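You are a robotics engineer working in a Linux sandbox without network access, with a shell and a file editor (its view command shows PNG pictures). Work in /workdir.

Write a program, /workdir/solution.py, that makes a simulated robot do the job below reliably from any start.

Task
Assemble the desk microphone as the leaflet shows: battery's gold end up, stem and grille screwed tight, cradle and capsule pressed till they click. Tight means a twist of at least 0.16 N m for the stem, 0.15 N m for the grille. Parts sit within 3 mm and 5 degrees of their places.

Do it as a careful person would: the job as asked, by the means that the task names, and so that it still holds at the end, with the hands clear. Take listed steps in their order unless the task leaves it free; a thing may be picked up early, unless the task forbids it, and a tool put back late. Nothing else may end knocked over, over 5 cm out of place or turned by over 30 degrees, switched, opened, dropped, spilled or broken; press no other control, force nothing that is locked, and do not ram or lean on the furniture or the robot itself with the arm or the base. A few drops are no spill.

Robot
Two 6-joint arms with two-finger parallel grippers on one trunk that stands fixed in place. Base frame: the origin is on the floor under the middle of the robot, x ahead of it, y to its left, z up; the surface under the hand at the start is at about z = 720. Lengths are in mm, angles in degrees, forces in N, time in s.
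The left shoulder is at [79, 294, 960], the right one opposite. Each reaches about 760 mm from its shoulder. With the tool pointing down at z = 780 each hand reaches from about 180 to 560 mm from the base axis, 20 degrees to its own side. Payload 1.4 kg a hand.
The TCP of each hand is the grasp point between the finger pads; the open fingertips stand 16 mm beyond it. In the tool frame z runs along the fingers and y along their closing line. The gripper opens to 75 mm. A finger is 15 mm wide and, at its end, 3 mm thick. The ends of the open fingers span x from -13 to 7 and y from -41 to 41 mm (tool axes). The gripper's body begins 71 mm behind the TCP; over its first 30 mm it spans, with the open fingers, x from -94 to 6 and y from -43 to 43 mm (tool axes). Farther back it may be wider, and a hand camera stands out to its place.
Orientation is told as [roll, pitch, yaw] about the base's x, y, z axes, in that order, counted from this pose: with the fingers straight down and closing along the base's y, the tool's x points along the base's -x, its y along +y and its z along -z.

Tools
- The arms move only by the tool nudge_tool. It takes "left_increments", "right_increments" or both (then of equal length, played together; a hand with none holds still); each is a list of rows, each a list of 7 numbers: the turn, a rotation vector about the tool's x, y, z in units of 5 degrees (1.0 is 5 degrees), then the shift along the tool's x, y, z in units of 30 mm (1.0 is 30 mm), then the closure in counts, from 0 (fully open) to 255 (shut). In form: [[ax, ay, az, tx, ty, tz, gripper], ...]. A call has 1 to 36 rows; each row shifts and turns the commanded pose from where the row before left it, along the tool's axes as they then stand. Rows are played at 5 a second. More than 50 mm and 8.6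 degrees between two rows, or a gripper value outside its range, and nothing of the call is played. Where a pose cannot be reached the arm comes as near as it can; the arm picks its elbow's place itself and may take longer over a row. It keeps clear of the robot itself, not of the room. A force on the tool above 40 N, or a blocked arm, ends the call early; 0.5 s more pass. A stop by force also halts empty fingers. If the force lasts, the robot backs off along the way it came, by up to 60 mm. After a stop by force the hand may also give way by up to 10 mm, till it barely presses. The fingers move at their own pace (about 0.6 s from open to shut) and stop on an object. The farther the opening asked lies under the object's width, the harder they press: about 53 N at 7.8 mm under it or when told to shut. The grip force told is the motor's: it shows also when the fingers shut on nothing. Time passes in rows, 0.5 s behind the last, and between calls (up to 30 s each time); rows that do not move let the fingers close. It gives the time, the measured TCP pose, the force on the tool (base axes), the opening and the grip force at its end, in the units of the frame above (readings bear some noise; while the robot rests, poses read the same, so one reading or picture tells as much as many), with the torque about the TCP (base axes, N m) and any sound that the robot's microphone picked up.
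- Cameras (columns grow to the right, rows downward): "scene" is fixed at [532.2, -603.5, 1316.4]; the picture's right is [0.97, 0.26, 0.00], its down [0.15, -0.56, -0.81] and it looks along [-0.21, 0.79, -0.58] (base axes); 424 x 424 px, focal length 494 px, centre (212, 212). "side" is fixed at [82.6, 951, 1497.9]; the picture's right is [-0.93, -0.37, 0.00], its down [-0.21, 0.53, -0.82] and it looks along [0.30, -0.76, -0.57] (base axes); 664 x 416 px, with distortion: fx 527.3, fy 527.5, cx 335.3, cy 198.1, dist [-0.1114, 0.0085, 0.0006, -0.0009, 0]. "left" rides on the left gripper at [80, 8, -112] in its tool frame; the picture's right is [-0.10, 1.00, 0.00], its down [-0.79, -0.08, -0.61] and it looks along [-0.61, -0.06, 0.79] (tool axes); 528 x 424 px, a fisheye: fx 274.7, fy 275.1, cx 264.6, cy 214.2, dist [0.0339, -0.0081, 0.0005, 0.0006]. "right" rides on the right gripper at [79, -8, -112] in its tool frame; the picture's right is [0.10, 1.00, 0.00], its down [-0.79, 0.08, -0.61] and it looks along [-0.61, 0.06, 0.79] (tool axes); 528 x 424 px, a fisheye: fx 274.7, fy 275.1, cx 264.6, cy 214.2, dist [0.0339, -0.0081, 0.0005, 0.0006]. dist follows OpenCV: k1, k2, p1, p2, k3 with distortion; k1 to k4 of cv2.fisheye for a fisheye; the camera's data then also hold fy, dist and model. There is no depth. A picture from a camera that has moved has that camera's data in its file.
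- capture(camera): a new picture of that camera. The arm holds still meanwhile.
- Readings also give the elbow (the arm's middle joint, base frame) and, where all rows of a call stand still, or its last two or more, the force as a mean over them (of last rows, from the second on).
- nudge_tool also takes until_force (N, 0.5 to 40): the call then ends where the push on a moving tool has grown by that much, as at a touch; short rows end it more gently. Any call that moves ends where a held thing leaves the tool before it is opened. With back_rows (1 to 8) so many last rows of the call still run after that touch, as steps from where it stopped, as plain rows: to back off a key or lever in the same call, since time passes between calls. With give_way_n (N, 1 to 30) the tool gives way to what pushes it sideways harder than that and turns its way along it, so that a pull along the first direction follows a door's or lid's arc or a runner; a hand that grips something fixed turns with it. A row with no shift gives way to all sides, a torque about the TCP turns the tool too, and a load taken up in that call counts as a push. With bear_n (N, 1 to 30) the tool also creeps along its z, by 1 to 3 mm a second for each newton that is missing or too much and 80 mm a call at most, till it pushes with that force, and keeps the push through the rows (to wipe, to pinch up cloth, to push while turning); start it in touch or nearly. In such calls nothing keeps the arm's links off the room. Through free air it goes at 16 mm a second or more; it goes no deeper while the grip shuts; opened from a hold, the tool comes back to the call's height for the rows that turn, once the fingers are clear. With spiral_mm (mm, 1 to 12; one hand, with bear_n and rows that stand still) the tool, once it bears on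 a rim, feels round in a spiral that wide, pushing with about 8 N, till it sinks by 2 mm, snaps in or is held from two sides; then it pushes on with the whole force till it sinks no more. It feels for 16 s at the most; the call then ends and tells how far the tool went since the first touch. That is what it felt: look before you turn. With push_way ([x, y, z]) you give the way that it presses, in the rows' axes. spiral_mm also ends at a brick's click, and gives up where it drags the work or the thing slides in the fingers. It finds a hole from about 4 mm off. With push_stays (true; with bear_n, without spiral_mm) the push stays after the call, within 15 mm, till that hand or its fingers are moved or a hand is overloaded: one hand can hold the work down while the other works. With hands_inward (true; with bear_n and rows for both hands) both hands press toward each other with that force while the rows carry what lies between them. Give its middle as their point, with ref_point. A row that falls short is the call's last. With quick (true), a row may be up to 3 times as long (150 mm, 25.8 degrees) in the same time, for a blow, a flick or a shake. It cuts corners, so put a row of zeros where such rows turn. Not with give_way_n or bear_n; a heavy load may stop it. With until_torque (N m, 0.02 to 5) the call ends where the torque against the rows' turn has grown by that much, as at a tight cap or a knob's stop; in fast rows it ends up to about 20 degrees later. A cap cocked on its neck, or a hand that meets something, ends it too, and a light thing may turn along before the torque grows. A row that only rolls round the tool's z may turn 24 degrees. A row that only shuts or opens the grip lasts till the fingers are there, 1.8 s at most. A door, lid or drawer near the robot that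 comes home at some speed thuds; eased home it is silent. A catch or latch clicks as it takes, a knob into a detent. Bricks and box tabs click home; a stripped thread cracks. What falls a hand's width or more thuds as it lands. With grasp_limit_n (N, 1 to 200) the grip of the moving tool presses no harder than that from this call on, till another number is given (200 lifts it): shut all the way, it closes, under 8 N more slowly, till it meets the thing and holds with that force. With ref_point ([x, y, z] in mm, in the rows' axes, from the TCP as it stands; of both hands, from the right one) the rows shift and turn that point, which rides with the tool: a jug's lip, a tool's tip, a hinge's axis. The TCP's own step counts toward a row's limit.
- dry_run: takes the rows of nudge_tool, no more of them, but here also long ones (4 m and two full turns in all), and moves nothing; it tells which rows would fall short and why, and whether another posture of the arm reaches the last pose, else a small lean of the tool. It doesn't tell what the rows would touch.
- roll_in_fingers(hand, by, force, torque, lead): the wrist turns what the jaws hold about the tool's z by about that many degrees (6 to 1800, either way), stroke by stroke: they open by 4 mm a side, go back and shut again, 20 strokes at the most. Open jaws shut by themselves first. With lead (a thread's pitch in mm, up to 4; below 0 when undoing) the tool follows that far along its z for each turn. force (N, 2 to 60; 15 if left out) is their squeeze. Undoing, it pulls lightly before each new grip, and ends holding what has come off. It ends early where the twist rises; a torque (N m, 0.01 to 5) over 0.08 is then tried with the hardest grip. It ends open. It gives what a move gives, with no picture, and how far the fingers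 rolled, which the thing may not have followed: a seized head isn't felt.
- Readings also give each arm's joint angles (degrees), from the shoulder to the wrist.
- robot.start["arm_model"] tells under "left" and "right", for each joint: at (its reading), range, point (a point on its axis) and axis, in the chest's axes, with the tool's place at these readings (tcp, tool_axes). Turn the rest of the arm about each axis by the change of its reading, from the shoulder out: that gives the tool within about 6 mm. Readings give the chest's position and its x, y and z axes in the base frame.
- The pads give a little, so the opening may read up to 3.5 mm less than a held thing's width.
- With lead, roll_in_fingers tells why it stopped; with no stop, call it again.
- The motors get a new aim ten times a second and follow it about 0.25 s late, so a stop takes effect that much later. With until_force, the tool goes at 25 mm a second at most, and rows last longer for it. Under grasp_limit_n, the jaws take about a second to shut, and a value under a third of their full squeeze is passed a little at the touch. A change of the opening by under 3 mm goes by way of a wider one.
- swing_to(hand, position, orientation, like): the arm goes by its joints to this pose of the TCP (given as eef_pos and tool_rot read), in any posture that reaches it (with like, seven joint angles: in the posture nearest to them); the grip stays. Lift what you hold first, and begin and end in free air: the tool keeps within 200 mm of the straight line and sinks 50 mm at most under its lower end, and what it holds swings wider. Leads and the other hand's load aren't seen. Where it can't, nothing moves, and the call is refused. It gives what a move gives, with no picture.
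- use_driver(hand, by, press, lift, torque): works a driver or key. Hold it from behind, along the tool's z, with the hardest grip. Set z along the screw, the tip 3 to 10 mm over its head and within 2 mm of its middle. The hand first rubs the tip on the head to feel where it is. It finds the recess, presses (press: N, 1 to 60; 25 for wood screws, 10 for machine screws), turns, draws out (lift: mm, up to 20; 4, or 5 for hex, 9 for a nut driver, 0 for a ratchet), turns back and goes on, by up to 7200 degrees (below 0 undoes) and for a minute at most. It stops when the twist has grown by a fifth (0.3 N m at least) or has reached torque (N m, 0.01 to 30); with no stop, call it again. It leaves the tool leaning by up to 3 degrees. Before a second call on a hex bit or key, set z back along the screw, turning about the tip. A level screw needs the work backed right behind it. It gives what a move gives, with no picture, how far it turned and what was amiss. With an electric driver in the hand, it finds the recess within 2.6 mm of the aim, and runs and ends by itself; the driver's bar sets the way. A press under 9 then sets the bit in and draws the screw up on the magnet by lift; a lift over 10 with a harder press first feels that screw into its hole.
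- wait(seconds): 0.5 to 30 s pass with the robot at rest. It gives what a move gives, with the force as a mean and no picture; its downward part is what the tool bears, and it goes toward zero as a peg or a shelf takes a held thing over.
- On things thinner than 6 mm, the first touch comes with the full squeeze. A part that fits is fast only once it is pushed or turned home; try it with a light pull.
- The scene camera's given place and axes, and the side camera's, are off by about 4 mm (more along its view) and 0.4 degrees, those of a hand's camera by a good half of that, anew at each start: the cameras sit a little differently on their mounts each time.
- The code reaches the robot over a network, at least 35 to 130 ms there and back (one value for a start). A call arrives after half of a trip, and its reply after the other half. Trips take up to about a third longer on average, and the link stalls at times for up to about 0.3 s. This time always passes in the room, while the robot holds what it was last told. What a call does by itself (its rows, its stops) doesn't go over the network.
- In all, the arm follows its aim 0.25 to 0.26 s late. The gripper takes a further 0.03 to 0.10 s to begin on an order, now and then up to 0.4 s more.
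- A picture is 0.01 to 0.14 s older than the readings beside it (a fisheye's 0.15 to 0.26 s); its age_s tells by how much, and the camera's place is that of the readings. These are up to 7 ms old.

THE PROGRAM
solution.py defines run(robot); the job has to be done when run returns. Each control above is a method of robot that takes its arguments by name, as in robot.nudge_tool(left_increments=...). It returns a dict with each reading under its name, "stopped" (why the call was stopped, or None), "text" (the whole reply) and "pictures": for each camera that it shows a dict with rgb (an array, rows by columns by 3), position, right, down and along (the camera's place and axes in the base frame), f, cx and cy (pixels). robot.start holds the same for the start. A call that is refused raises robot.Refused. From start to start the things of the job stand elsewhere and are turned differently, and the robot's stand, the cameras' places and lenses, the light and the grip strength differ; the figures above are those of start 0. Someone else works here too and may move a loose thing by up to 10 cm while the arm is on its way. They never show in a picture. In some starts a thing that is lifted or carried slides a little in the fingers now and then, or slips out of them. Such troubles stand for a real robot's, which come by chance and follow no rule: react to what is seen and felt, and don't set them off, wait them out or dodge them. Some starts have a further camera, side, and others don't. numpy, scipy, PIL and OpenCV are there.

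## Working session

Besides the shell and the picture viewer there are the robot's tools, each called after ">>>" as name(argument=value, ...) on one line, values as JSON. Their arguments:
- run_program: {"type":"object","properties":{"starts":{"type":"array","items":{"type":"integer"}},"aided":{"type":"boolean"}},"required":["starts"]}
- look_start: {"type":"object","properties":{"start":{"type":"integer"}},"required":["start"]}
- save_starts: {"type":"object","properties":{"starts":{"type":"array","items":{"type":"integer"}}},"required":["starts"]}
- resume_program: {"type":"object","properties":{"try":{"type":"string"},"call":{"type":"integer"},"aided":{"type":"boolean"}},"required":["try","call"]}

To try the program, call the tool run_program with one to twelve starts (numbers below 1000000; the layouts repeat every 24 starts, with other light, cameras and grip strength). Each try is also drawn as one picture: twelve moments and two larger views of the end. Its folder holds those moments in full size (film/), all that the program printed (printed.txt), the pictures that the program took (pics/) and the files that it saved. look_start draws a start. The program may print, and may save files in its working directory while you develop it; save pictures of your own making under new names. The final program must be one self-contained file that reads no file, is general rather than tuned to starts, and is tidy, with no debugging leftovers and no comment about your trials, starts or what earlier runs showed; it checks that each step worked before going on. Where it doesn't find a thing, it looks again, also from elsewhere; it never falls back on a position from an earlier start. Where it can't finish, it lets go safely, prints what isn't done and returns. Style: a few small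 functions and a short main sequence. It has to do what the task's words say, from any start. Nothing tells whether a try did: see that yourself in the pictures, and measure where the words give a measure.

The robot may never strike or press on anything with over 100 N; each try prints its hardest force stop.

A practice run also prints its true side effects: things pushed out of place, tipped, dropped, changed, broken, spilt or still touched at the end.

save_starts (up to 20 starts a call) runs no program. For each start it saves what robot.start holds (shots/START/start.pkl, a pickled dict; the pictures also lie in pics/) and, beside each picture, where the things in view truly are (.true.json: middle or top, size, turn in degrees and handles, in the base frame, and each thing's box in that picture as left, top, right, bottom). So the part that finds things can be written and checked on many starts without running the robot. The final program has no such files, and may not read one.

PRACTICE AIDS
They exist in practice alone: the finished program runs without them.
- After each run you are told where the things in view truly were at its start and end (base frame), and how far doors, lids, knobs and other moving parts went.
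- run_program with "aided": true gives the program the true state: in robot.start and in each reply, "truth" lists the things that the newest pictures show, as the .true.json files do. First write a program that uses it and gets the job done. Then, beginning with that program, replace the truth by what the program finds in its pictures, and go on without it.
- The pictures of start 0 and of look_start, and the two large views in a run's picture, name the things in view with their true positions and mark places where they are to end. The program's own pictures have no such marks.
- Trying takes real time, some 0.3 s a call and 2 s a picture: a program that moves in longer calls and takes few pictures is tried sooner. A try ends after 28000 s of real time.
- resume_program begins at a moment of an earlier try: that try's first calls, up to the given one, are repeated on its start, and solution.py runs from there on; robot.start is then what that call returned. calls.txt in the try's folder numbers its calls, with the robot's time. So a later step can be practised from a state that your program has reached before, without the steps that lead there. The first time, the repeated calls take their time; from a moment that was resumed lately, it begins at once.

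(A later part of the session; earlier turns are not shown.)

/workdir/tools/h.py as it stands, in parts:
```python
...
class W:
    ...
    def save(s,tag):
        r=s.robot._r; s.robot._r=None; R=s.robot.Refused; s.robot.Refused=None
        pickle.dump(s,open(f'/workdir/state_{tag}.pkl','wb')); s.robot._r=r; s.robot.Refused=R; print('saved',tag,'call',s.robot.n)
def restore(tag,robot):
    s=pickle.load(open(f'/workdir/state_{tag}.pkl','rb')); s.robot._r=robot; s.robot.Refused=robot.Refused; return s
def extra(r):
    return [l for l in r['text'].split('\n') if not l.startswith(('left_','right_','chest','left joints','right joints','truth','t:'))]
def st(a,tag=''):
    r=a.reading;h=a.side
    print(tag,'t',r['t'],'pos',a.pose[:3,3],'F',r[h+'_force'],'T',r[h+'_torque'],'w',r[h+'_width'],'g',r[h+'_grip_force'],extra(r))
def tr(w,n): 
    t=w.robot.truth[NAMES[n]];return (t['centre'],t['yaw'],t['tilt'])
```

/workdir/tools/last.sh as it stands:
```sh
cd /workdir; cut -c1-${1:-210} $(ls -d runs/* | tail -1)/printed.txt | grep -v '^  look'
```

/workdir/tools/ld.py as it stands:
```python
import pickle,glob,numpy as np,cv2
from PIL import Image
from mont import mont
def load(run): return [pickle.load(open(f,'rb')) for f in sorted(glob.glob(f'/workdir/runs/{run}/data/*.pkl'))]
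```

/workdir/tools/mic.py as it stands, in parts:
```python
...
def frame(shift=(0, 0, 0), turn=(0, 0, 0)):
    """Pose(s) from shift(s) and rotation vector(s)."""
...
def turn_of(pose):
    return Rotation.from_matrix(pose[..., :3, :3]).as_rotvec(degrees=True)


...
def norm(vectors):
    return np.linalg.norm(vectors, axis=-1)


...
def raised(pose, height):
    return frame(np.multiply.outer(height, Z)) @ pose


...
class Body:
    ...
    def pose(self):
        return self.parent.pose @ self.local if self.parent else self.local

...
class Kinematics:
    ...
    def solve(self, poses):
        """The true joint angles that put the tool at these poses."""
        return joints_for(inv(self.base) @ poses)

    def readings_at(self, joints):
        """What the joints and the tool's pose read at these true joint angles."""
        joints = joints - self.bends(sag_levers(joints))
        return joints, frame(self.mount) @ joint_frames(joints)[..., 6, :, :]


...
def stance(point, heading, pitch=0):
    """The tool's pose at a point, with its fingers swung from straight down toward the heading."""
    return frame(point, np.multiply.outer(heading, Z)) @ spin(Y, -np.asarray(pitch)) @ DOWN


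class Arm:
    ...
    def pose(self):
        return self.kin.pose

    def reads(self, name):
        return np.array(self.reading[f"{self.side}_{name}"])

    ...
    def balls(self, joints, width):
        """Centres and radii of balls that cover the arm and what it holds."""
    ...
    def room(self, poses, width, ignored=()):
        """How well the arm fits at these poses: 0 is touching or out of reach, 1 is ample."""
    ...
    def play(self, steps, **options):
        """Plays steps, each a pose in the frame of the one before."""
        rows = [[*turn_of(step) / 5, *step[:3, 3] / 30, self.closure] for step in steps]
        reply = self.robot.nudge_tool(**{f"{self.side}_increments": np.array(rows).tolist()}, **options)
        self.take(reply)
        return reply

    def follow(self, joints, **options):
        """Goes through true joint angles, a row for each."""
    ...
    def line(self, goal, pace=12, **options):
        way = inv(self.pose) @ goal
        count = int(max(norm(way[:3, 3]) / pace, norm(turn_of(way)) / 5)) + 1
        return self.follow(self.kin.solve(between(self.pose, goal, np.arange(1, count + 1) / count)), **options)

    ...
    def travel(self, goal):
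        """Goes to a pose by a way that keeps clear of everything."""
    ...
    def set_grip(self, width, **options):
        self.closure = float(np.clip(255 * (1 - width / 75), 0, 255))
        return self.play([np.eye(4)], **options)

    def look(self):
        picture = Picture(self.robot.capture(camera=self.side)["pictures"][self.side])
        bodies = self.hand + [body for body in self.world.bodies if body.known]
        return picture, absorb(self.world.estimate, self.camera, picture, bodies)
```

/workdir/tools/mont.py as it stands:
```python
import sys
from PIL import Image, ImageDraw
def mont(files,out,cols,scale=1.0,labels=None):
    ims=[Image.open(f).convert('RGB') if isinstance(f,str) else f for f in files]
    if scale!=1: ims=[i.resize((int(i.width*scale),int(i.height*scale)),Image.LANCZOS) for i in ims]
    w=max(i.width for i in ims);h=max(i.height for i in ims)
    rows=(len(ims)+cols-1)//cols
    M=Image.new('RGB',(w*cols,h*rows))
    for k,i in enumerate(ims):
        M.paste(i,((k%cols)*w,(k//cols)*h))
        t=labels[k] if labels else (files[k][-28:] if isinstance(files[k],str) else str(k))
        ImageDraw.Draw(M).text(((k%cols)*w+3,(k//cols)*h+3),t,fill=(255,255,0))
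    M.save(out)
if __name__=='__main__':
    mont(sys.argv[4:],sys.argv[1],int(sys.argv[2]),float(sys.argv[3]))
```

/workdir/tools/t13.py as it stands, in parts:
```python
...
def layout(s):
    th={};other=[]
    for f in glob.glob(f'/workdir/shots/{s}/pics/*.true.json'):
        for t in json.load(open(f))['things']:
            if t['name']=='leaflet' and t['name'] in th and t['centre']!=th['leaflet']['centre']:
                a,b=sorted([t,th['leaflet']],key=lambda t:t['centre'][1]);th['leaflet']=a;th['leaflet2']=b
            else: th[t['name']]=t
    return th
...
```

View /workdir/start0/pics/000_scene.png

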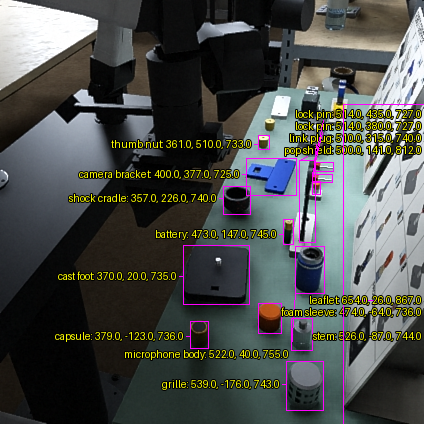

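View /workdir/start0/pics/000_side.png

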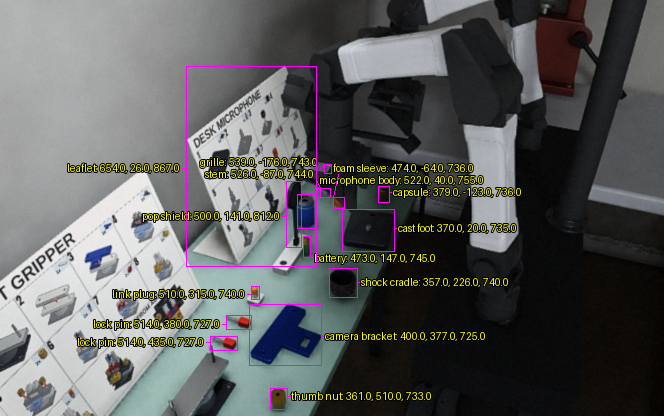

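```bash
cd /workdir; cat tools/replay.py; ls view | head -50; ls runs/016_start23 runs/016_start23/pics | head -80; python3 -c "
import json
for t in json.load(open('shots/0/pics/000_scene.true.json'))['things']: print(t)
"
```

```text
import sys,time; sys.path.insert(0,'/workdir/tools')
from mic import *
from ld import load,mont
import pickle
from PIL import Image
np.set_printoptions(precision=2,suppress=True,linewidth=220)
NAMES={'foot':'cast foot','holder':'pop shield','sleeve':'foam sleeve','body':'microphone body','cradle':'shock cradle','grille':'grille','shield':'pop shield','stem':'stem','capsule':'capsule','battery':'battery','leaflet':'leaflet'}
def true_pose(truth,n):
    t=truth[NAMES[n]];return frame([*t['centre'][:2],724 if n=='shield' else 720],[0,0,t['yaw']])
def show(pic,S,s=2):
    im=cv2.resize(pic.data['rgb'],None,fx=s,fy=s,interpolation=cv2.INTER_CUBIC)
    for b,g in S.items():
        for u in g.linearise()[0]: cv2.circle(im,(int((u[0]+.5)*s*16-8),int((u[1]+.5)*s*16-8)),12,(255,0,255) if g.seen else (255,255,0),-1,cv2.LINE_AA,4)
    return Image.fromarray(im)
if __name__=='__main__':
    run=sys.argv[1];D=load(run);st=pickle.load(open(f"shots/{run.split('start')[1]}/start.pkl",'rb'))
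    po=pickle.load(open(f'runs/{run}/poses2.pkl','rb'))
    F=Filter();K={};C={};H={}
    for h in('left','right'):
        K[h]=Kinematics(h,F,st);C[h]=Body('camera',None,F);C[h].put(K[h],inv(K[h].read)@camera_pose(st['pictures'][h]),[2.3]*3+[.25]*3)
        H[h]=[Body('hand',s,F) for s in (FINGERS[-1],FINGERS[1],PALM)]
        for b,y in zip(H[h],(-37.5,37.5,0)): b.put(K[h],frame([0,y,0]),np.zeros(6))
    B=[Body(n,SHAPES[n],F) for n in NAMES]
    for b in B: b.put(None,true_pose(D[0]['truth'],b.name),[1,1,0,0,0,1*(b.name in('foot','holder','shield','leaflet'))])
    ims=[]
    for i,d in enumerate(D):
        h=d['cam']
        if h not in K: continue
        t=time.time();K[h].take(d['r']);K[h].forget_play();pic=Picture(d['pic']);c0=C[h].pose
        S=absorb(F,C[h],pic,H[h]+B);c=C[h].pose
        print(i,h[0],'%.2fs'%(time.time()-t),'jump',(c-c0)[:3,3],'play',K[h].errors[12:18],'vsBA',c[:3,3]-po[i][0] if i in po else '',' '.join(f"{b.name[:4]}:{g.score:.2f}/{g.quality:.2f}{'' if g.seen else '!'}" for b,g in S.items()) if len(sys.argv)>2 else '')
        ims.append(show(pic,S))
    for h in K: print(h,K[h].errors)
    for b in B: print(b.name,(inv(true_pose(D[0]['truth'],b.name))@b.pose)[:2,3],end=' ')
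    mont([ims[k] for k in (0,13,22,-1)],'view/a.png',2)
a.png
b.png
dry.pkl
fr.pkl
runs/016_start23:
calls.txt
film
film.png
o32_capsule_hover.png
o33_capsule_at.png
o34_capsule_held.png
o35_capsule_over.png
o36_capsule_near.png
o37_capsule_near.png
o38_capsule_done.png
o39_sleeve_hover.png
o40_sleeve_at.png
o41_sleeve_held.png
o42_sleeve_over.png
o43_sleeve_near.png
o44_sleeve_near.png
o45_sleeve_done.png
o46_grille_hover.png
o47_grille_at.png
o48_grille_held.png
o49_grille_over.png
o50_grille_near.png
o51_grille_near.png
o52_grille_done.png
pics
printed.txt
solution.py

runs/016_start23/pics:
215_right.json
215_right.png
223_right.json
223_right.png
226_right.json
226_right.png
231_right.json
231_right.png
236_right.json
236_right.png
239_right.json
239_right.png
242_right.json
242_right.png
252_right.json
252_right.png
257_right.json
257_right.png
260_right.json
260_right.png
266_right.json
266_right.png
269_right.json
269_right.png
272_right.json
272_right.png
275_right.json
275_right.png
283_right.json
283_right.png
288_right.json
288_right.png
291_right.json
291_right.png
296_right.json
296_right.png
301_right.json
301_right.png
304_right.json
304_right.png
307_right.json
307_right.png
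313_right.json
313_right.png
323_right.json
323_right.png
330_right.json
330_right.png
336_right.json
336_right.png
{'name': 'cast foot', 'centre': [370.0, 20.0, 735.0], 'size': [104.0, 127.0, 30.0], 'yaw': 9.0, 'tilt': 0, 'foot_top_z': [720.0, 750.0], 'box': [183, 245, 249, 304]}
{'name': 'microphone body', 'centre': [522.0, 40.0, 755.0], 'size': [42.0, 42.0, 71.0], 'yaw': 146.0, 'tilt': 0, 'foot_top_z': [720.0, 791.0], 'box': [295, 246, 324, 293]}
{'name': 'battery', 'centre': [473.0, 147.0, 745.0], 'size': [14.0, 14.0, 50.0], 'yaw': 119.0, 'tilt': 0, 'foot_top_z': [720.0, 770.0], 'box': [283, 219, 293, 244]}
{'name': 'foam sleeve', 'centre': [474.0, -64.0, 736.0], 'size': [35.0, 35.0, 32.0], 'yaw': 23.0, 'tilt': 0, 'foot_top_z': [720.0, 752.0], 'box': [258, 303, 281, 333]}
{'name': 'pop shield', 'centre': [500.0, 141.0, 812.0], 'size': [60.0, 10.0, 176.0], 'yaw': -90.0, 'tilt': 0, 'foot_top_z': [724.0, 900.0], 'box': [299, 160, 315, 242]}
{'name': 'stem', 'centre': [526.0, -87.0, 744.0], 'size': [26.0, 26.0, 48.0], 'yaw': -177.0, 'tilt': 0, 'foot_top_z': [720.0, 768.0], 'box': [291, 318, 312, 350]}
{'name': 'shock cradle', 'centre': [357.0, 226.0, 740.0], 'size': [54.0, 54.0, 41.0], 'yaw': -133.0, 'tilt': 0, 'foot_top_z': [720.0, 761.0], 'box': [223, 186, 250, 214]}
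{'name': 'capsule', 'centre': [379.0, -123.0, 736.0], 'size': [26.0, 26.0, 32.0], 'yaw': 34.0, 'tilt': 0, 'foot_top_z': [720.0, 752.0], 'box': [190, 321, 208, 348]}
{'name': 'grille', 'centre': [539.0, -176.0, 743.0], 'size': [44.0, 44.0, 47.0], 'yaw': -158.0, 'tilt': 0, 'foot_top_z': [720.0, 767.0], 'box': [286, 361, 323, 410]}
{'name': 'camera bracket', 'centre': [400.0, 377.0, 725.0], 'size': [140.0, 98.0, 10.0], 'yaw': -94.0, 'tilt': 0, 'foot_top_z': [720.0, 730.0], 'box': [246, 158, 296, 195]}
{'name': 'link plug', 'centre': [510.0, 315.0, 740.0], 'size': [15.0, 15.0, 33.0], 'yaw': -90.0, 'tilt': 0, 'foot_top_z': [724.0, 757.0], 'box': [312, 181, 320, 194]}
{'name': 'lock pin', 'centre': [514.0, 380.0, 727.0], 'size': [15.0, 15.0, 52.0], 'yaw': -90.0, 'tilt': 90, 'foot_top_z': [720.0, 735.0], 'box': [312, 174, 332, 182]}
{'name': 'lock pin', 'centre': [514.0, 435.0, 727.0], 'size': [15.0, 15.0, 52.0], 'yaw': -90.0, 'tilt': 90, 'foot_top_z': [720.0, 735.0], 'box': [314, 162, 333, 171]}
{'name': 'leaflet', 'centre': [654.0, 26.0, 867.0], 'size': [420.0, 121.0, 295.0], 'yaw': -90.0, 'tilt': 0, 'foot_top_z': [720.0, 1015.0], 'box': [343, 104, 424, 424]}
{'name': 'thumb nut', 'centre': [361.0, 510.0, 733.0], 'size': [26.0, 26.0, 26.0], 'yaw': -90.0, 'tilt': 0, 'foot_top_z': [720.0, 746.0], 'box': [258, 135, 269, 149]}
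```

```bash
cd /workdir; ls runs/002_start1 runs/002_start1/pics runs/004_start7 runs/004_start7/pics pics | head -80; cat runs/016_start23/calls.txt | tail -5; sh tools/last.sh 200 | tail -40
```

```text
pics:

runs/002_start1:
pics

runs/002_start1/pics:
000_left.json
000_left.png
000_right.json
000_right.png
000_scene.json
000_scene.png
000_side.json
000_side.png

runs/004_start7:
calls.txt
film
film.png
pics
printed.txt
solution.py

runs/004_start7/pics:
000_left.json
000_left.png
000_right.json
000_right.png
000_scene.json
000_scene.png
000_side.json
000_side.png
004_right.json
004_right.png
009_right.json
009_right.png
012_right.json
012_right.png
014_right.json
014_right.png
016_right.json
016_right.png
368 694.7 s nudge_tool
369 701.0 s nudge_tool
370 701.1 s capture
371 702.0 s nudge_tool
372 707.0 s nudge_tool
in hand [ 0.8  -0.04  1.72] [-0.04  0.06 -0.01] ([250.0, -48.0, 764.0], 147.0, 1)
room 1.0
  err [-0.2  -1.13 -1.52] [-0.4  -0.16  1.37] [ 0.13  0.44 -2.9 ] [-0.61 -0.36  0.62] [-1.04 -0.14 -0.68]
  truth ([356.0, 4.0, 907.0], -168.0, 0) est [355.52   3.87 892.02] aim [355.52   4.92 889.7 ] ([367.0, 4.0, 735.0], 81.0, 0)
saved i call 236
bear 2 bottom 166.9 t 410.2 pos [358.31   3.51 907.87] F [0.4, 2.0, 4.5] T [-0.01, 0.05, 0.03] w 34.0 g 15.0 ['heard: snap']
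bear 5 bottom 142.9 t 412.8 pos [357.86   4.01 883.92] F [-0.7, 1.4, 2.7] T [0.02, 0.15, 0.02] w 34.0 g 14.9 []
bear 10 bottom 141.1 t 415.3 pos [358.77   3.4  882.08] F [-1.8, 0.6, 7.8] T [-0.12, 0.28, 0.02] w 34.0 g 14.9 []
DONE sleeve ([357.0, 5.0, 878.0], -168.0, 0) [862.0, 894.0] [ -0.32  10.92 143.01]
saved j call 242
grille room 0.6260776510857576
shut t 432.7 pos [ 368.63 -128.82  749.47] F [-1.6, -0.2, 0.6] T [-0.01, 0.0, 0.0] w 42.8 g 32.3 []
   miss [0.3  1.21 2.53] [-0.26  0.25  0.04]
in hand [-0.36  0.04  0.27] [-0.15 -0.2   0.  ] ([368.0, -129.0, 769.0], 128.0, 1)
room 1.0
  err [ 1.74  0.98 -0.99] [-0.73  1.15 -2.57] [0.57 0.98 0.42] [ 0.9 -0.2  1.7] [-0.98 -0.43 -2.21]
  truth ([356.0, 5.0, 918.0], -9.0, 0) est [355.83   3.94 895.8 ] aim [355.54   4.96 895.01] ([367.0, 4.0, 735.0], 81.0, 0)
saved k call 266
bear 3 bottom 142.5 t 455.1 pos [356.99   4.22 891.96] F [1.4, 0.8, 3.9] T [-0.09, 0.11, -0.01] w 42.8 g 32.6 []
bear 6 bottom 136.3 t 458.5 pos [356.16   3.97 885.85] F [1.6, 2.1, 6.3] T [-0.25, 0.1, -0.03] w 42.8 g 32.6 []
DONE grille ([356.0, 6.0, 880.0], -8.0, 0) [856.0, 903.0] [  0.14  11.59 137.64]
saved l call 271
0 0.11 ([355.0, 5.0, 879.0], -168.0, 0) ([356.0, 5.0, 827.0], 170.0, 0) -118.0 81.0 []
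1 0.09 ([355.0, 6.0, 879.0], 33.0, 0) ([355.0, 6.0, 827.0], 163.0, 0) -118.0 81.0 []
2 0.1 ([355.0, 5.0, 879.0], -127.0, 0) ([355.0, 5.0, 827.0], 150.0, 0) -118.0 81.0 []
3 0.09 ([355.0, 6.0, 878.0], 74.0, 0) ([355.0, 6.0, 827.0], 146.0, 0) -118.0 81.0 []
4 0.13 ([355.0, 5.0, 878.0], -86.0, 0) ([355.0, 5.0, 827.0], 128.0, 0) -118.0 81.0 []
5 0.11 ([355.0, 6.0, 877.0], 113.0, 0) ([355.0, 6.0, 827.0], 117.0, 0) -118.0 81.0 []
6 0.06 ([356.0, 5.0, 877.0], -46.0, 0) ([356.0, 5.0, 827.0], 105.0, 0) -118.0 81.0 []
7 0.16 ([356.0, 5.0, 877.0], 155.0, 0) ([356.0, 6.0, 827.0], -42.0, 0) -122.0 81.0 []
8 0.15 ([356.0, 5.0, 877.0], -4.0, 1) ([356.0, 6.0, 827.0], 160.0, 0) -125.0 81.0 []
9 0.0 ([356.0, 6.0, 877.0], -163.0, 0) ([356.0, 6.0, 827.0], 1.0, 0) -129.0 81.0 []
10 0.12 ([356.0, 5.0, 877.0], 38.0, 1) ([356.0, 5.0, 827.0], -158.0, 1) -132.0 81.0 []
11 0.11 ([356.0, 5.0, 877.0], -116.0, 1) ([356.0, 6.0, 827.0], 48.0, 1) -135.0 81.0 []
12 0.11 ([356.0, 5.0, 877.0], 85.0, 1) ([356.0, 6.0, 827.0], -111.0, 1) -141.0 81.0 []
13 0.12 ([355.0, 5.0, 877.0], -73.0, 0) ([356.0, 6.0, 827.0], 91.0, 0) -145.0 81.0 []
14 0.11 ([355.0, 5.0, 877.0], 130.0, 1) ([356.0, 6.0, 827.0], -66.0, 1) -147.0 81.0 []
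15 0.17 ([355.0, 5.0, 877.0], -27.0, 1) ([356.0, 6.0, 827.0], 137.0, 1) -149.0 81.0 []
strokes 16
saved m call 372
```

View /workdir/runs/016_start23/film.png

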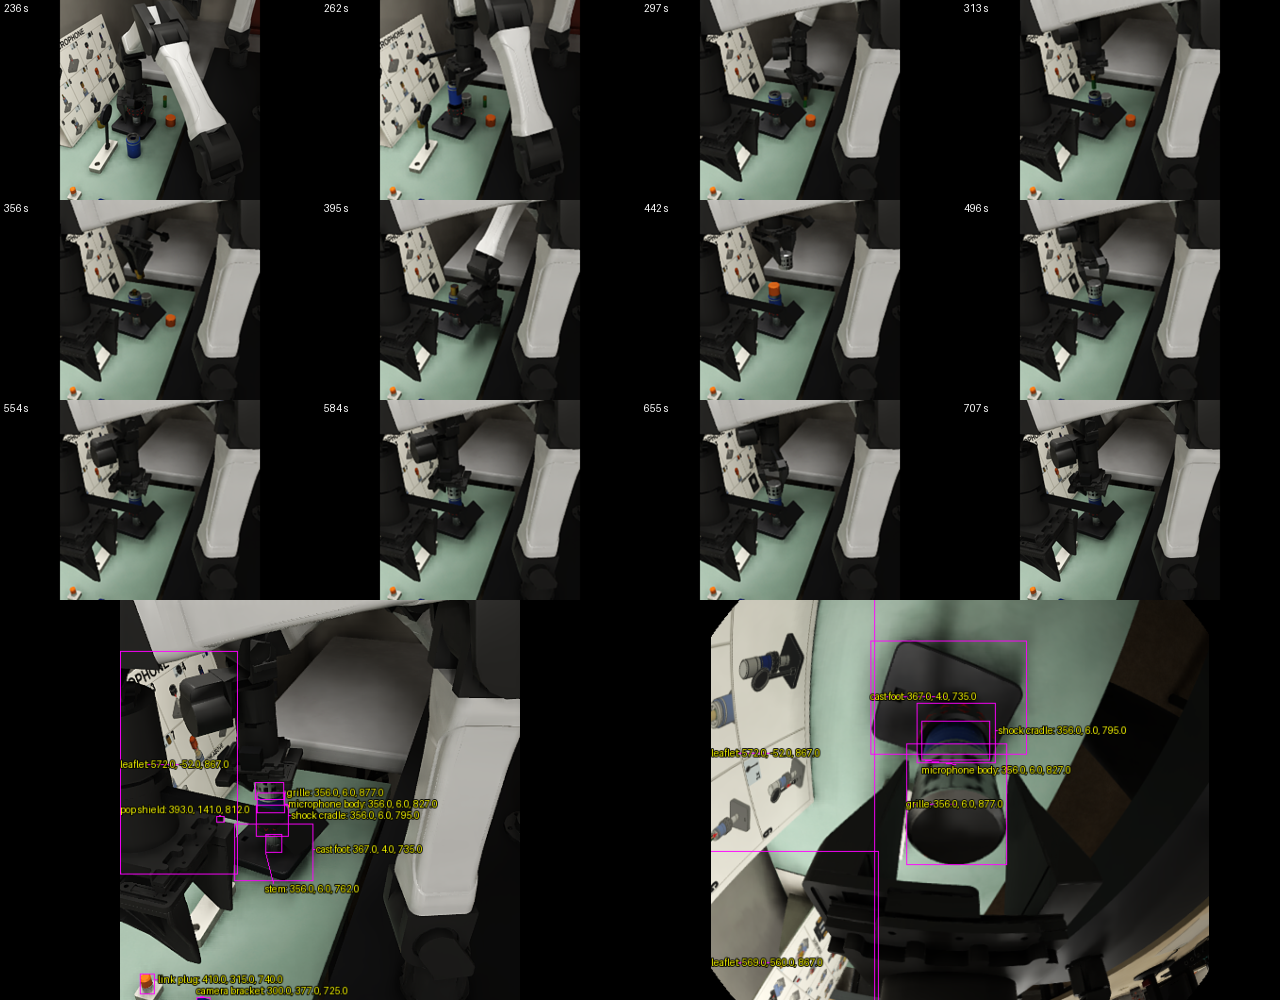

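```bash
cd /workdir; ls runs/004_start7/pics/*.png; python3 tools/mont.py view/a.png 3 0.8 runs/004_start7/pics/0*_right.png
```

```text
runs/004_start7/pics/000_left.png
runs/004_start7/pics/000_right.png
runs/004_start7/pics/000_scene.png
runs/004_start7/pics/000_side.png
runs/004_start7/pics/004_right.png
runs/004_start7/pics/009_right.png
runs/004_start7/pics/012_right.png
runs/004_start7/pics/014_right.png
runs/004_start7/pics/016_right.png
```

View /workdir/view/a.png

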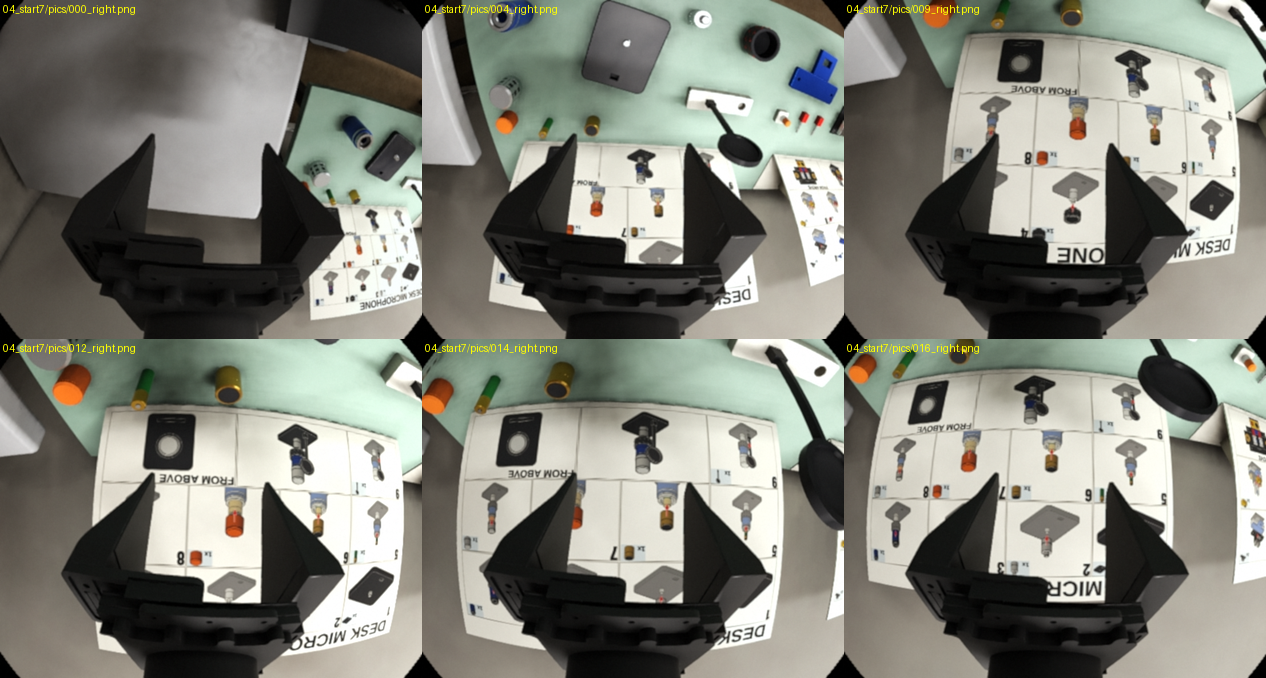

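```bash
cd /workdir; cat > solution.py <<'E'
import sys; sys.path.insert(0,'/workdir/tools')
from m import *
def run(robot):
    w=restore('m',robot); L,R=w.arms; P=w.p
    c=lambda y,z: R.kin.solve(stance((P['foot'].pose@frame([0,STUD,z]))[:3,3],y))
    def rep(tag):
        w.robot.capture(camera='right');g,b,cr=[tr(w,n)[1] for n in('grille','body','cradle')]
        print(tag,'T',R.reads('torque'),'F',R.reads('force'),'g-b',(g-b)%360,'body',b,'cradle',cr,'foot',tr(w,'foot'),extra(R.reading))
    R.follow(c([100],162));rep('open')
    R.follow(c(np.linspace(100,80,6)[1:],162));rep('free turn')
    R.set_grip(0,grasp_limit_n=200);y=80
    for f in(2,10,20,30):
        R.play([np.eye(4)]*8,bear_n=f,push_stays=True);rep('bear')
        R.play([frame(turn=[0,0,3])]*10,bear_n=f);rep(f)
    R.set_grip(60)
E
python3 - <<'E'
import sys; sys.path.insert(0,'/workdir/tools')
from t13 import *
for s in range(24):
    th=layout(s);print(s,[(n,th[NAMES[n]]['tilt']) for n in NAMES if NAMES[n] in th and th[NAMES[n]]['tilt']],[n for n in NAMES if NAMES[n] not in th],th['cast foot']['centre'][:2],th['cast foot']['yaw'],th['leaflet']['centre'][:2],th['leaflet']['yaw'],th['pop shield']['centre'][:2],th['pop shield']['yaw'])
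E
```

```text
0 [] [] [370.0, 20.0] 9.0 [654.0, 26.0] -90.0 [500.0, 141.0] -90.0
1 [] [] [543.0, 82.0] -41.0 [642.0, 232.0] -45.0 [431.0, 206.0] -45.0Traceback (most recent call last):
  File "<stdin>", line 4, in <module>
KeyError: 'leaflet'
```

>>> resume_program(try="016_start23", call=372, aided=true)

```text
start 23: the program ran to its end; ended at 731 s after 22 calls; force stops 1, the hardest at 40 N; side effects: mic grille is still touched; picture: runs/017_start23/film.png
truly, at the start (base frame, mm): cast foot middle [367.0, 3.0, 735.0], turned 83.0 degrees; microphone body middle [319.0, 124.0, 755.0], turned -130.0 degrees; battery middle [298.0, -140.0, 745.0], turned -166.0 degrees; foam sleeve middle [250.0, -46.0, 736.0], turned 147.0 degrees; pop shield middle [400.0, 141.0, 812.0], turned -90.0 degrees; stem middle [253.0, -109.0, 744.0], turned -69.0 degrees; shock cradle middle [342.0, 223.0, 740.0], turned -11.0 degrees; capsule middle [478.0, 34.0, 736.0], turned 166.0 degrees; grille middle [370.0, -128.0, 743.0], turned 128.0 degrees; link plug middle [410.0, 315.0, 740.0], turned -90.0 degrees; leaflet middle [572.0, -52.0, 867.0], turned -91.0 degrees; camera bracket middle [300.0, 377.0, 725.0], turned -94.0 degrees; lock pin middle [414.0, 380.0, 727.0], turned -90.0 degrees; lock pin middle [414.0, 435.0, 727.0], turned -90.0 degrees; thumb nut middle [261.0, 510.0, 733.0], turned -90.0 degrees
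truly, at the end (base frame, mm): cast foot middle [367.0, 4.0, 735.0], turned 81.0 degrees; microphone body middle [356.0, 6.0, 827.0], turned 41.0 degrees; battery middle [356.0, 6.0, 850.0], turned -139.0 degrees; foam sleeve middle [355.0, 6.0, 878.0], turned 57.0 degrees; pop shield middle [393.0, 141.0, 812.0], turned -90.0 degrees; stem middle [356.0, 6.0, 762.0], turned -10.0 degrees; shock cradle middle [356.0, 6.0, 795.0], turned -170.0 degrees; capsule middle [356.0, 6.0, 872.0], turned 133.0 degrees; grille middle [356.0, 6.0, 877.0], turned -142.0 degrees; leaflet middle [572.0, -52.0, 867.0], turned -91.0 degrees; camera bracket middle [300.0, 377.0, 725.0], turned -94.0 degrees; thumb nut middle [261.0, 510.0, 733.0], turned -90.0 degrees; lock pin middle [414.0, 380.0, 727.0], turned -90.0 degrees; lock pin middle [414.0, 435.0, 727.0], turned -90.0 degrees; link plug middle [410.0, 315.0, 740.0], turned -90.0 degrees; leaflet middle [569.0, 560.0, 867.0], turned -90.0 degrees
open T [-0.06 -0.04  0.06] F [ 6.3  8.3 -0.3] g-b 196.0 body 137.0 cradle -149.0 foot ([367.0, 4.0, 735.0], 81.0, 0) []
free turn T [ 0.02 -0.04  0.05] F [-3.  -1.9 -0.8] g-b 196.0 body 137.0 cradle -149.0 foot ([367.0, 4.0, 735.0], 81.0, 0) []
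bear T [ 0.02  0.1  -0.01] F [1.5 1.1 3.8] g-b 196.0 body 137.0 cradle -149.0 foot ([367.0, 4.0, 735.0], 81.0, 0) []
2 T [-0.11  0.13  0.1 ] F [ 0.8 -0.3  5.6] g-b 196.0 body 108.0 cradle -149.0 foot ([367.0, 4.0, 735.0], 81.0, 0) []
bear T [-0.14  0.25  0.08] F [ 2.6  3.4 10. ] g-b 196.0 body 108.0 cradle -149.0 foot ([367.0, 4.0, 735.0], 81.0, 0) []
10 T [-0.19  0.07  0.08] F [-0.6 -1.6  9.7] g-b 195.0 body 80.0 cradle -154.0 foot ([367.0, 4.0, 735.0], 81.0, 0) []
bear T [-0.47  0.21  0.03] F [ 1.6  0.2 18.5] g-b 194.0 body 80.0 cradle -154.0 foot ([367.0, 4.0, 735.0], 81.0, 0) []
20 T [-0.62  0.05  0.2 ] F [-1.  -4.1 20.4] g-b 183.0 body 63.0 cradle -161.0 foot ([367.0, 4.0, 735.0], 81.0, 0) []
bear T [-0.9   0.11  0.07] F [-1.4 -1.7 27.9] g-b 182.0 body 63.0 cradle -161.0 foot ([367.0, 4.0, 735.0], 81.0, 0) []
30 T [-1.05  0.37  0.18] F [-1.1 -4.5 31.3] g-b 177.0 body 42.0 cradle -170.0 foot ([367.0, 4.0, 735.0], 81.0, 0) []
  [394] STOP stopped in row 1 (right hand): the force on the tool passed its limit at 40 N (the readings are from after the stop); the commanded pose is now the measured one
```

```bash
cd /workdir; cat > solution.py <<'E'
import sys; sys.path.insert(0,'/workdir/tools')
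from m import *
def run(robot):
    w=restore('m',robot); L,R=w.arms; P=w.p
    ax=lambda z:(P['foot'].pose@frame([0,STUD,z]))[:3,3]
    c=lambda y,z,p=0: R.kin.solve(stance(ax(z),y,p))
    def rep(tag):
        w.robot.capture(camera='right');g,b,cr=[tr(w,n)[1] for n in('grille','body','cradle')]
        print(tag,'T',R.reads('torque'),'F',R.reads('force'),'LT',L.reads('torque'),'g-b',(g-b)%360,'body',b,'cradle',cr,'foot',tr(w,'foot'),extra(R.reading))
    R.line(raised(R.pose,50));R.travel(R.rest)
    G=lambda d:stance(ax(108),-45,78)@frame([0,0,-d])
    print('room',L.room(np.array([G(8),G(60)]),62,[P['body'],P['grille'],P['cradle']]))
    L.set_grip(66);L.travel(G(70));w.look(L,'hold')
    for d in(45,30,20):L.line(G(d))
    w.look(L,'hold')
    for d in(13,8):L.line(G(d))
    w.look(L,'hold');print('miss',(inv(G(8))@L.pose)[:3,3])
    L.set_grip(0,grasp_limit_n=200);st(L,'held');w.look(L,'held');w.save('n')
    for p in(0,15,30,45):
        out=''
        for y in range(-70,141,15):
            goal=R.kin.readings_at(c([y],170,p))[1][0];s=inv(R.kin.read)@goal
            r=w.robot.dry_run(right_increments=[[*turn_of(s)/5,*s[:3,3]/30,60]])
            if p==0 and y in(-70,20,125): print(r['text'])
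            a,ra=R.balls(c([y],170,p),58);b,rb=L.balls(L.kin.solve(L.pose),42)
            g=(norm(a[0][:,None]-b)-ra[:,None]-rb).min()
            out+=f" {y}:{g:.0f}{'X' if 'other arm' in r['text'] else '?' if 'short' in r['text'] else ''}"
        print(p,out)
E
```

```text
(no output)
```

>>> resume_program(try="016_start23", call=372, aided=true)

```text
start 23: the program ran to its end; ended at 736 s after 77 calls; force stops 0; side effects: mic body is still touched; picture: runs/018_start23/film.png
truly, at the start (base frame, mm): cast foot middle [367.0, 3.0, 735.0], turned 83.0 degrees; microphone body middle [319.0, 124.0, 755.0], turned -130.0 degrees; battery middle [298.0, -140.0, 745.0], turned -166.0 degrees; foam sleeve middle [250.0, -46.0, 736.0], turned 147.0 degrees; pop shield middle [400.0, 141.0, 812.0], turned -90.0 degrees; stem middle [253.0, -109.0, 744.0], turned -69.0 degrees; shock cradle middle [342.0, 223.0, 740.0], turned -11.0 degrees; capsule middle [478.0, 34.0, 736.0], turned 166.0 degrees; grille middle [370.0, -128.0, 743.0], turned 128.0 degrees; link plug middle [410.0, 315.0, 740.0], turned -90.0 degrees; leaflet middle [572.0, -52.0, 867.0], turned -91.0 degrees; camera bracket middle [300.0, 377.0, 725.0], turned -94.0 degrees; lock pin middle [414.0, 380.0, 727.0], turned -90.0 degrees; lock pin middle [414.0, 435.0, 727.0], turned -90.0 degrees; thumb nut middle [261.0, 510.0, 733.0], turned -90.0 degrees
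truly, at the end (base frame, mm): cast foot middle [368.0, 3.0, 735.0], turned 81.0 degrees; microphone body middle [359.0, 3.0, 828.0], turned 144.0 degrees; pop shield middle [393.0, 141.0, 812.0], turned -90.0 degrees; stem middle [357.0, 4.0, 762.0], turned -10.0 degrees; shock cradle middle [357.0, 4.0, 795.0], turned -149.0 degrees; grille middle [362.0, 2.0, 878.0], turned -20.0 degrees; leaflet middle [572.0, -52.0, 867.0], turned -91.0 degrees; link plug middle [410.0, 315.0, 740.0], turned -90.0 degrees; camera bracket middle [300.0, 377.0, 725.0], turned -94.0 degrees
room [0. 0.]
  look 53 hold jump [ 0.69 -0.17 -1.29] hand:0.80/0.97 hand:0.89/0.86 foot:0.82/0.94 body:0.86/0.91 crad:0.50/0.52 gril:0.46/0.40 shie:0.81/0.35 stem:0.52/0.63 leaf:0.78/0.68
  look 54 hold jump [-0.26  0.45 -0.29] hand:0.79/0.95 hand:0.90/0.88 foot:0.84/0.96 body:0.85/0.95 crad:0.55/0.59 gril:0.42/0.37 shie:0.82/0.37 stem:0.50/0.56 leaf:0.80/0.71
  look 55 hold jump [-0.46 -0.64  0.01] hand:0.82/0.98 hand:0.90/0.93 foot:0.84/0.94 body:0.84/0.86 crad:0.52/0.47 gril:0.40/0.32 shie:0.81/0.59 stem:0.54/0.63 leaf:0.86/0.93
miss [ -8.5    1.03 -25.45]
held t 733.0 pos [332.13  28.24 842.25] F [-2.0, 0.9, 0.0] T [-0.04, -0.02, 0.0] w 0.0 g 42.2 []
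  look 56 held jump [-0.87 -0.14 -0.66] hand:0.52/0.48 hand:0.55/0.43 foot:0.82/0.87 body:0.75/0.45 crad:0.54/0.54 gril:0.51/0.17! shie:0.70/0.54 stem:0.52/0.43 leaf:0.85/0.98
saved n call 389
every row is in reach
every row is in reach
every row is in reach
0  -70:19 -55:17 -40:15 -25:21 -10:15 5:12 20:11 35:11 50:5 65:-5 80:-13 95:-19 110:-21 125:-18 140:-17
15  -70:9? -55:-12 -40:-16 -25:4 -10:12 5:10 20:12 35:12 50:9 65:6 80:5 95:6 110:5 125:5 140:6
30  -70:2? -55:-17X -40:-22X -25:-2 -10:3 5:9 20:7 35:4 50:9 65:15 80:13 95:14 110:16 125:22 140:23
45  -70:-5? -55:-32X -40:-42X -25:-11 -10:-0 5:-5 20:-4 35:-0 50:9 65:17 80:14 95:14 110:17 125:22 140:23
```

```bash
cd /workdir; cat > tools/t16.py <<'E'
import sys; sys.path.insert(0,'/workdir/tools')
from h import *
class Fake:
    def __init__(s,st): s.start=st; s.Refused=Exception
w=W(Fake(pickle.load(open('/workdir/shots/23/start.pkl','rb'))));L,R=w.arms;w.arms=[L]
print(L.kin.mount)
for r in(300,350,400,450,500,550,600,650):
    print('r',r)
    for p in(40,50,60,65,70,75,80,85):
        p0=L.kin.mount*(1,1,0)+[r*np.cos(-.7),r*np.sin(-.7),828]
        hs=np.arange(-90,91,10.)
        c=stance(p0,hs-40,p)@frame([0,0,-8]);c2=c@frame([0,0,-35])
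        a=np.minimum(L.room(c,62),L.room(c2,62))
        print('  ',p,''.join('.' if x<=0 else str(min(9,int(x*10))) for x in a),L.kin.solve(c[9]).round())
E
python3 tools/t16.py
```

```text
[ 59.9 300.  959.8]
r 300
   40 299999995.........2 [-40.  -6.  64. -98.   0.   0.]
   50 .3999996........... [ -40.   -8.   74. -116.    0.    0.]
   60 ..39996............ [ -40.   -2.   83. -141.    0.    0.]
   65 ...9993............ [ -40.    7.   87. -159.    0.    0.]
   70 ...5971............ [ -40.   23.   90. -183.    0.    0.]
   75 ....76............. [ -40.   44.   91. -210.    0.    0.]
   80 ....44............. [ -40.   64.   90. -234.    0.    0.]
   85 ................... [ -40.   78.   87. -250.    0.    0.]
r 350
   40 4999999999620002694 [-40.   5.  53. -98.   0.   0.]
   50 .699999993.......3. [ -40.    4.   63. -117.    0.    0.]
   60 ..99999751......... [ -40.    8.   72. -140.    0.    0.]
   65 ..49999520......... [ -40.   13.   76. -154.    0.    0.]
   70 ...999620.......... [ -40.   21.   79. -170.    0.    0.]
   75 ...8895............ [ -40.   32.   81. -187.    0.    0.]
   80 ...244............. [ -40.   44.   81. -205.    0.    0.]
   85 ....0.............. [ -40.   56.   80. -220.    0.    0.]
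r 400
   40 6999999999999999996 [-40.  15.  41. -96.   0.   0.]
   50 0899999999942124980 [ -40.   13.   52. -115.    0.    0.]
   60 .299999999830.0382. [ -40.   16.   61. -136.    0.    0.]
   65 ..999999978310138.. [ -40.   19.   64. -148.    0.    0.]
   70 ..599999736410145.. [ -40.   24.   67. -161.    0.    0.]
   75 ...799950.052125... [ -40.   31.   69. -175.    0.    0.]
   80 ...4441.....1444... [ -40.   39.   70. -189.    0.    0.]
   85 ...00..........0... [ -40.   47.   70. -202.    0.    0.]
r 450
   40 6999999999999999995 [-40.  24.  28. -92.   0.   0.]
   50 0999999999999999990 [ -40.   21.   39. -111.    0.    0.]
   60 .59999999999999994. [ -40.   23.   49. -131.    0.    0.]
   65 .19999999999999990. [ -40.   25.   52. -142.    0.    0.]
   70 ..999999999999999.. [ -40.   29.   55. -154.    0.    0.]
   75 ..689999656999985.. [ -40.   33.   57. -166.    0.    0.]
   80 ...44440...04444... [ -40.   39.   59. -178.    0.    0.]
   85 ...000.......000... [ -40.   45.   59. -189.    0.    0.]
r 500
   40 .89999999999999997. [-40.  32.  14. -86.   0.   0.]
   50 .69999999999999995. [ -40.   30.   26. -106.    0.    0.]
   60 .19999999999999990. [ -40.   30.   36. -126.    0.    0.]
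   65 ..999999999999999.. [ -40.   31.   40. -136.    0.    0.]
   70 ..999999999999999.. [ -40.   34.   43. -147.    0.    0.]
   75 ..799999999999997.. [ -40.   37.   45. -157.    0.    0.]
   80 ..444444323444444.. [ -40.   42.   47. -168.    0.    0.]
   85 ...0000.....0000... [ -40.   46.   47. -178.    0.    0.]
r 550
   40 ..899999999999998.. [-40.  42.  -3. -79.   0.   0.]
   50 ..999999999999999.. [-40.  38.  11. -99.   0.   0.]
   60 ..999999999999999.. [ -40.   37.   22. -119.    0.    0.]
   65 ..999999999999999.. [ -40.   38.   26. -129.    0.    0.]
   70 ..999999999999999.. [ -40.   40.   29. -139.    0.    0.]
   75 ..799999999999997.. [ -40.   42.   32. -149.    0.    0.]
   80 ..444444444444444.. [ -40.   46.   34. -159.    0.    0.]
   85 ...0000000000000... [ -40.   50.   34. -169.    0.    0.]
r 600
   40 ....99999999999.... [-40.  53. -23. -70.   0.   0.]
   50 ...7999999999997... [-40.  47.  -6. -91.   0.   0.]
   60 ...9999999999999... [ -40.   45.    6. -112.    0.    0.]
   65 ...9999999999999... [ -40.   46.   11. -122.    0.    0.]
   70 ...9999999999999... [ -40.   47.   15. -131.    0.    0.]
   75 ...9999999999999... [ -40.   49.   18. -141.    0.    0.]
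   80 ...4444444444444... [ -40.   51.   20. -151.    0.    0.]
   85 ...0000000000000... [ -40.   54.   21. -160.    0.    0.]
r 650
   40 ........696........ [-40.  73. -61. -52.   0.   0.]
   50 .....999999998..... [-40.  59. -28. -81.   0.   0.]
   60 ....99999999999.... [ -40.   55.  -12. -103.    0.    0.]
   65 ....99999999999.... [ -40.   54.   -7. -113.    0.    0.]
   70 ....99999999999.... [ -40.   55.   -2. -123.    0.    0.]
   75 ...7999999999996... [ -40.   56.    1. -132.    0.    0.]
   80 ...4444444444444... [ -40.   58.    4. -141.    0.    0.]
   85 ...0000000000000... [ -40.   60.    5. -150.    0.    0.]
```

```bash
cd /workdir; cat > solution.py <<'E'
import sys; sys.path.insert(0,'/workdir/tools')
from m import *
def run(robot):
    w=restore('m',robot); L,R=w.arms; P=w.p
    ax=lambda z:(P['foot'].pose@frame([0,STUD,z]))[:3,3]
    c=lambda y,z,p=0: R.kin.solve(stance(ax(z),y,p))
    def rep(tag):
        w.robot.capture(camera='right');g,b,cr=[tr(w,n)[1] for n in('grille','body','cradle')]
        print(tag,'T',R.reads('torque'),'F',R.reads('force'),'LT',L.reads('torque'),'g-b',(g-b)%360,'body',b,'cradle',cr,'foot',tr(w,'foot'),tr(w,'grille'),extra(R.reading))
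    R.line(raised(R.pose,50));R.travel(R.rest)
    hs=np.arange(-120,40,5.);ig=[P[n] for n in('body','grille','cradle','sleeve','capsule','battery','stem')]
    for p in(75,70,65,60):
        cs=stance(ax(110),hs,p)@frame([0,0,-8]);room=np.minimum(L.room(cs,62,ig),L.room(cs@frame(-40*Z),62,ig));print(p,room.max(),hs[room.argmax()])
        if room.max()>.4: break
    h=hs[room.argmax()]
    G=lambda d:stance(ax(110),h,p)@frame([0,0,-d])
    L.set_grip(66);L.travel(G(50));w.look(L,'hold')
    for d in(35,25,18):L.line(G(d))
    w.look(L,'hold')
    for d in(12,8):L.line(G(d))
    w.look(L,'hold');print('miss',(inv(G(8))@L.pose)[:3,3])
    L.set_grip(0,grasp_limit_n=200);st(L,'held');w.look(L,'held');w.save('n')
    b,rb=L.balls(L.kin.solve(L.pose),42);ys=np.arange(-70,141,5.);best=None
    for p in(0,15,30,45):
        a,ra=R.balls(c(ys,168,p),58);g=(norm(a[:,:,None]-b)-ra[:,None]-rb).min((1,2))
        w.arms=[R];room=R.room(stance(ax(168),ys,p),58,ig);w.arms=[L,R]
        print(p,g[::3].round(),room[::3].round(1))
        m=np.minimum(g/20,room);m=np.array([m[k:k+10].min() for k in range(len(ys)-10)])
        if best is None or m.max()>best[0]: best=(m.max(),p,ys[m.argmax()+9])
    print(best);_,p,y=best
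    w.arms=[R];L.hand=[];R.set_grip(60);R.travel(stance(ax(215),y,p));w.look(R,'top')
    for z in(195,180,172,168):R.line(stance(ax(z),y,p))
    w.look(R,'top');R.set_grip(0,grasp_limit_n=200);rep('gripped');w.save('o')
    for k in range(14):
        R.follow(c([y-3*k-3]*2,R.pose[2,3]-720,p),bear_n=3);rep(k)
        if R.reads('torque')[2]>.7: break
    R.set_grip(60);rep('open')
E
```

```text
(no output)
```

>>> resume_program(try="016_start23", call=372, aided=true)

```text
start 23: the program ran to its end; ended at 756 s after 35 calls; force stops 0; side effects: mic body is still touched; mic grille is still touched; picture: runs/019_start23/film.png
truly, at the start (base frame, mm): cast foot middle [367.0, 3.0, 735.0], turned 83.0 degrees; microphone body middle [319.0, 124.0, 755.0], turned -130.0 degrees; battery middle [298.0, -140.0, 745.0], turned -166.0 degrees; foam sleeve middle [250.0, -46.0, 736.0], turned 147.0 degrees; pop shield middle [400.0, 141.0, 812.0], turned -90.0 degrees; stem middle [253.0, -109.0, 744.0], turned -69.0 degrees; shock cradle middle [342.0, 223.0, 740.0], turned -11.0 degrees; capsule middle [478.0, 34.0, 736.0], turned 166.0 degrees; grille middle [370.0, -128.0, 743.0], turned 128.0 degrees; link plug middle [410.0, 315.0, 740.0], turned -90.0 degrees; leaflet middle [572.0, -52.0, 867.0], turned -91.0 degrees; camera bracket middle [300.0, 377.0, 725.0], turned -94.0 degrees; lock pin middle [414.0, 380.0, 727.0], turned -90.0 degrees; lock pin middle [414.0, 435.0, 727.0], turned -90.0 degrees; thumb nut middle [261.0, 510.0, 733.0], turned -90.0 degrees
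truly, at the end (base frame, mm): cast foot middle [367.0, 4.0, 735.0], turned 81.0 degrees; microphone body middle [355.0, 6.0, 827.0], turned 136.0 degrees; pop shield middle [393.0, 141.0, 812.0], turned -90.0 degrees; stem middle [356.0, 6.0, 762.0], turned -10.0 degrees; shock cradle middle [355.0, 6.0, 795.0], turned -149.0 degrees; grille middle [355.0, 6.0, 877.0], turned -30.0 degrees; leaflet middle [572.0, -52.0, 867.0], turned -91.0 degrees; link plug middle [410.0, 315.0, 740.0], turned -90.0 degrees; camera bracket middle [300.0, 377.0, 725.0], turned -94.0 degrees; lock pin middle [414.0, 380.0, 727.0], turned -90.0 degrees; lock pin middle [414.0, 435.0, 727.0], turned -90.0 degrees
.86 crad:0.49/0.45 gril:0.46/0.44 shie:0.73/0.30! stem:0.57/0.59 leaf:0.83/0.97
  look 54 hold jump [1.24 0.78 0.09] hand:0.80/0.90 hand:0.90/0.98 foot:0.81/0.92 body:0.73/0.45 crad:0.50/0.43 gril:0.62/0.44 shie:0.90/0.94 stem:0.61/0.73 leaf:0.85/0.92
  look 55 hold jump [-0.04 -0.13  0.8 ] hand:0.80/0.89 hand:0.90/0.95 foot:0.83/0.93 body:0.85/0.85 crad:0.52/0.37 gril:0.57/0.46 shie:0.92/1.00 stem:0.61/0.75 leaf:0.85/0.92
miss [-1.39  0.3  -0.32]
held t 734.5 pos [352.54  12.3  833.51] F [0.3, 0.6, 0.9] T [-0.03, -0.03, -0.01] w 41.2 g 54.5 []
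  look 56 held jump [ 0.04 -0.04 -0.46] hand:0.75/0.88 hand:0.72/0.66 foot:0.82/0.84 crad:0.48/0.38 shie:0.89/0.86 stem:0.65/0.84 leaf:0.86/0.96
saved n call 389
0 [ -7.  -0.   3.  -2.  -6.  -8. -13. -21. -11. -16. -16. -16. -19. -20. -14.] [0.4 1.  1.  1.  1.  1.  1.  1.  1.  1.  1.  1.  1.  1.  1. ]
15 [-44. -26.  -4.  -8.  -6.  -6.  -9.  -8.  -7.  -6.  -8. -10.  -5.  -8.  -9.] [0.  0.9 1.  1.  1.  1.  1.  1.  1.  1.  1.  1.  1.  1.  1. ]
30 [-50. -28. -12.  -8.  -7.  -5. -12. -11.  -7.  -4.  -4.  -0.   7.   5.  -2.] [0.  0.4 1.  1.  1.  1.  1.  1.  1.  1.  1.  1.  1.  1.  0.8]
45 [-45. -33. -24. -17. -13. -17. -18. -11.  -6.  -2.  -0.   3.   8.   6.   1.] [0.  0.  0.9 1.  1.  1.  1.  1.  1.  1.  1.  1.  1.  0.6 0. ]
(np.float64(0.04925834831823117), 45, np.float64(135.0))
  look 57 top jump [ 0.44 -0.75  0.06] hand:0.47/0.49 hand:0.67/0.76 hold:0.78/0.87 body:0.70/0.67 crad:0.68/0.52 gril:0.38/0.33 shie:0.78/0.79
  look 58 top jump [ 0.78 -0.48  0.79] hand:0.52/0.63 hand:0.59/0.72 foot:0.87/0.65 hold:0.77/0.84 body:0.66/0.45 crad:0.59/0.54 gril:0.44/0.41 shie:0.76/0.79
gripped T [-0.08  0.04  0.01] F [2.4 1.2 3.6] LT [-0.03 -0.03 -0.01] g-b 196.0 body 137.0 cradle -149.0 foot ([367.0, 4.0, 735.0], 81.0, 0) ([356.0, 5.0, 877.0], -27.0, 0) []
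saved o call 401
0 T [-0.09  0.03  0.47] F [3.3 0.  6. ] LT [-0.03 -0.03 -0.01] g-b 195.0 body 137.0 cradle -149.0 foot ([367.0, 4.0, 735.0], 81.0, 0) ([355.0, 5.0, 877.0], -28.0, 1) []
1 T [ 0.09 -0.07  0.98] F [-2.8 -6.6  3.1] LT [-0.03 -0.03 -0.01] g-b 193.0 body 136.0 cradle -149.0 foot ([367.0, 4.0, 735.0], 81.0, 0) ([354.0, 6.0, 877.0], -31.0, 1) []
open T [-0.03  0.05  0.03] F [1.1 0.  0.7] LT [-0.03 -0.03 -0.01] g-b 194.0 body 136.0 cradle -149.0 foot ([367.0, 4.0, 735.0], 81.0, 0) ([355.0, 6.0, 877.0], -30.0, 0) ["right hand out of reach, approached as far as the arm can: row 1 (row 1: the arm can't take that pose from this posture; short by 0.0 mm and 4.0 degrees)"]
```

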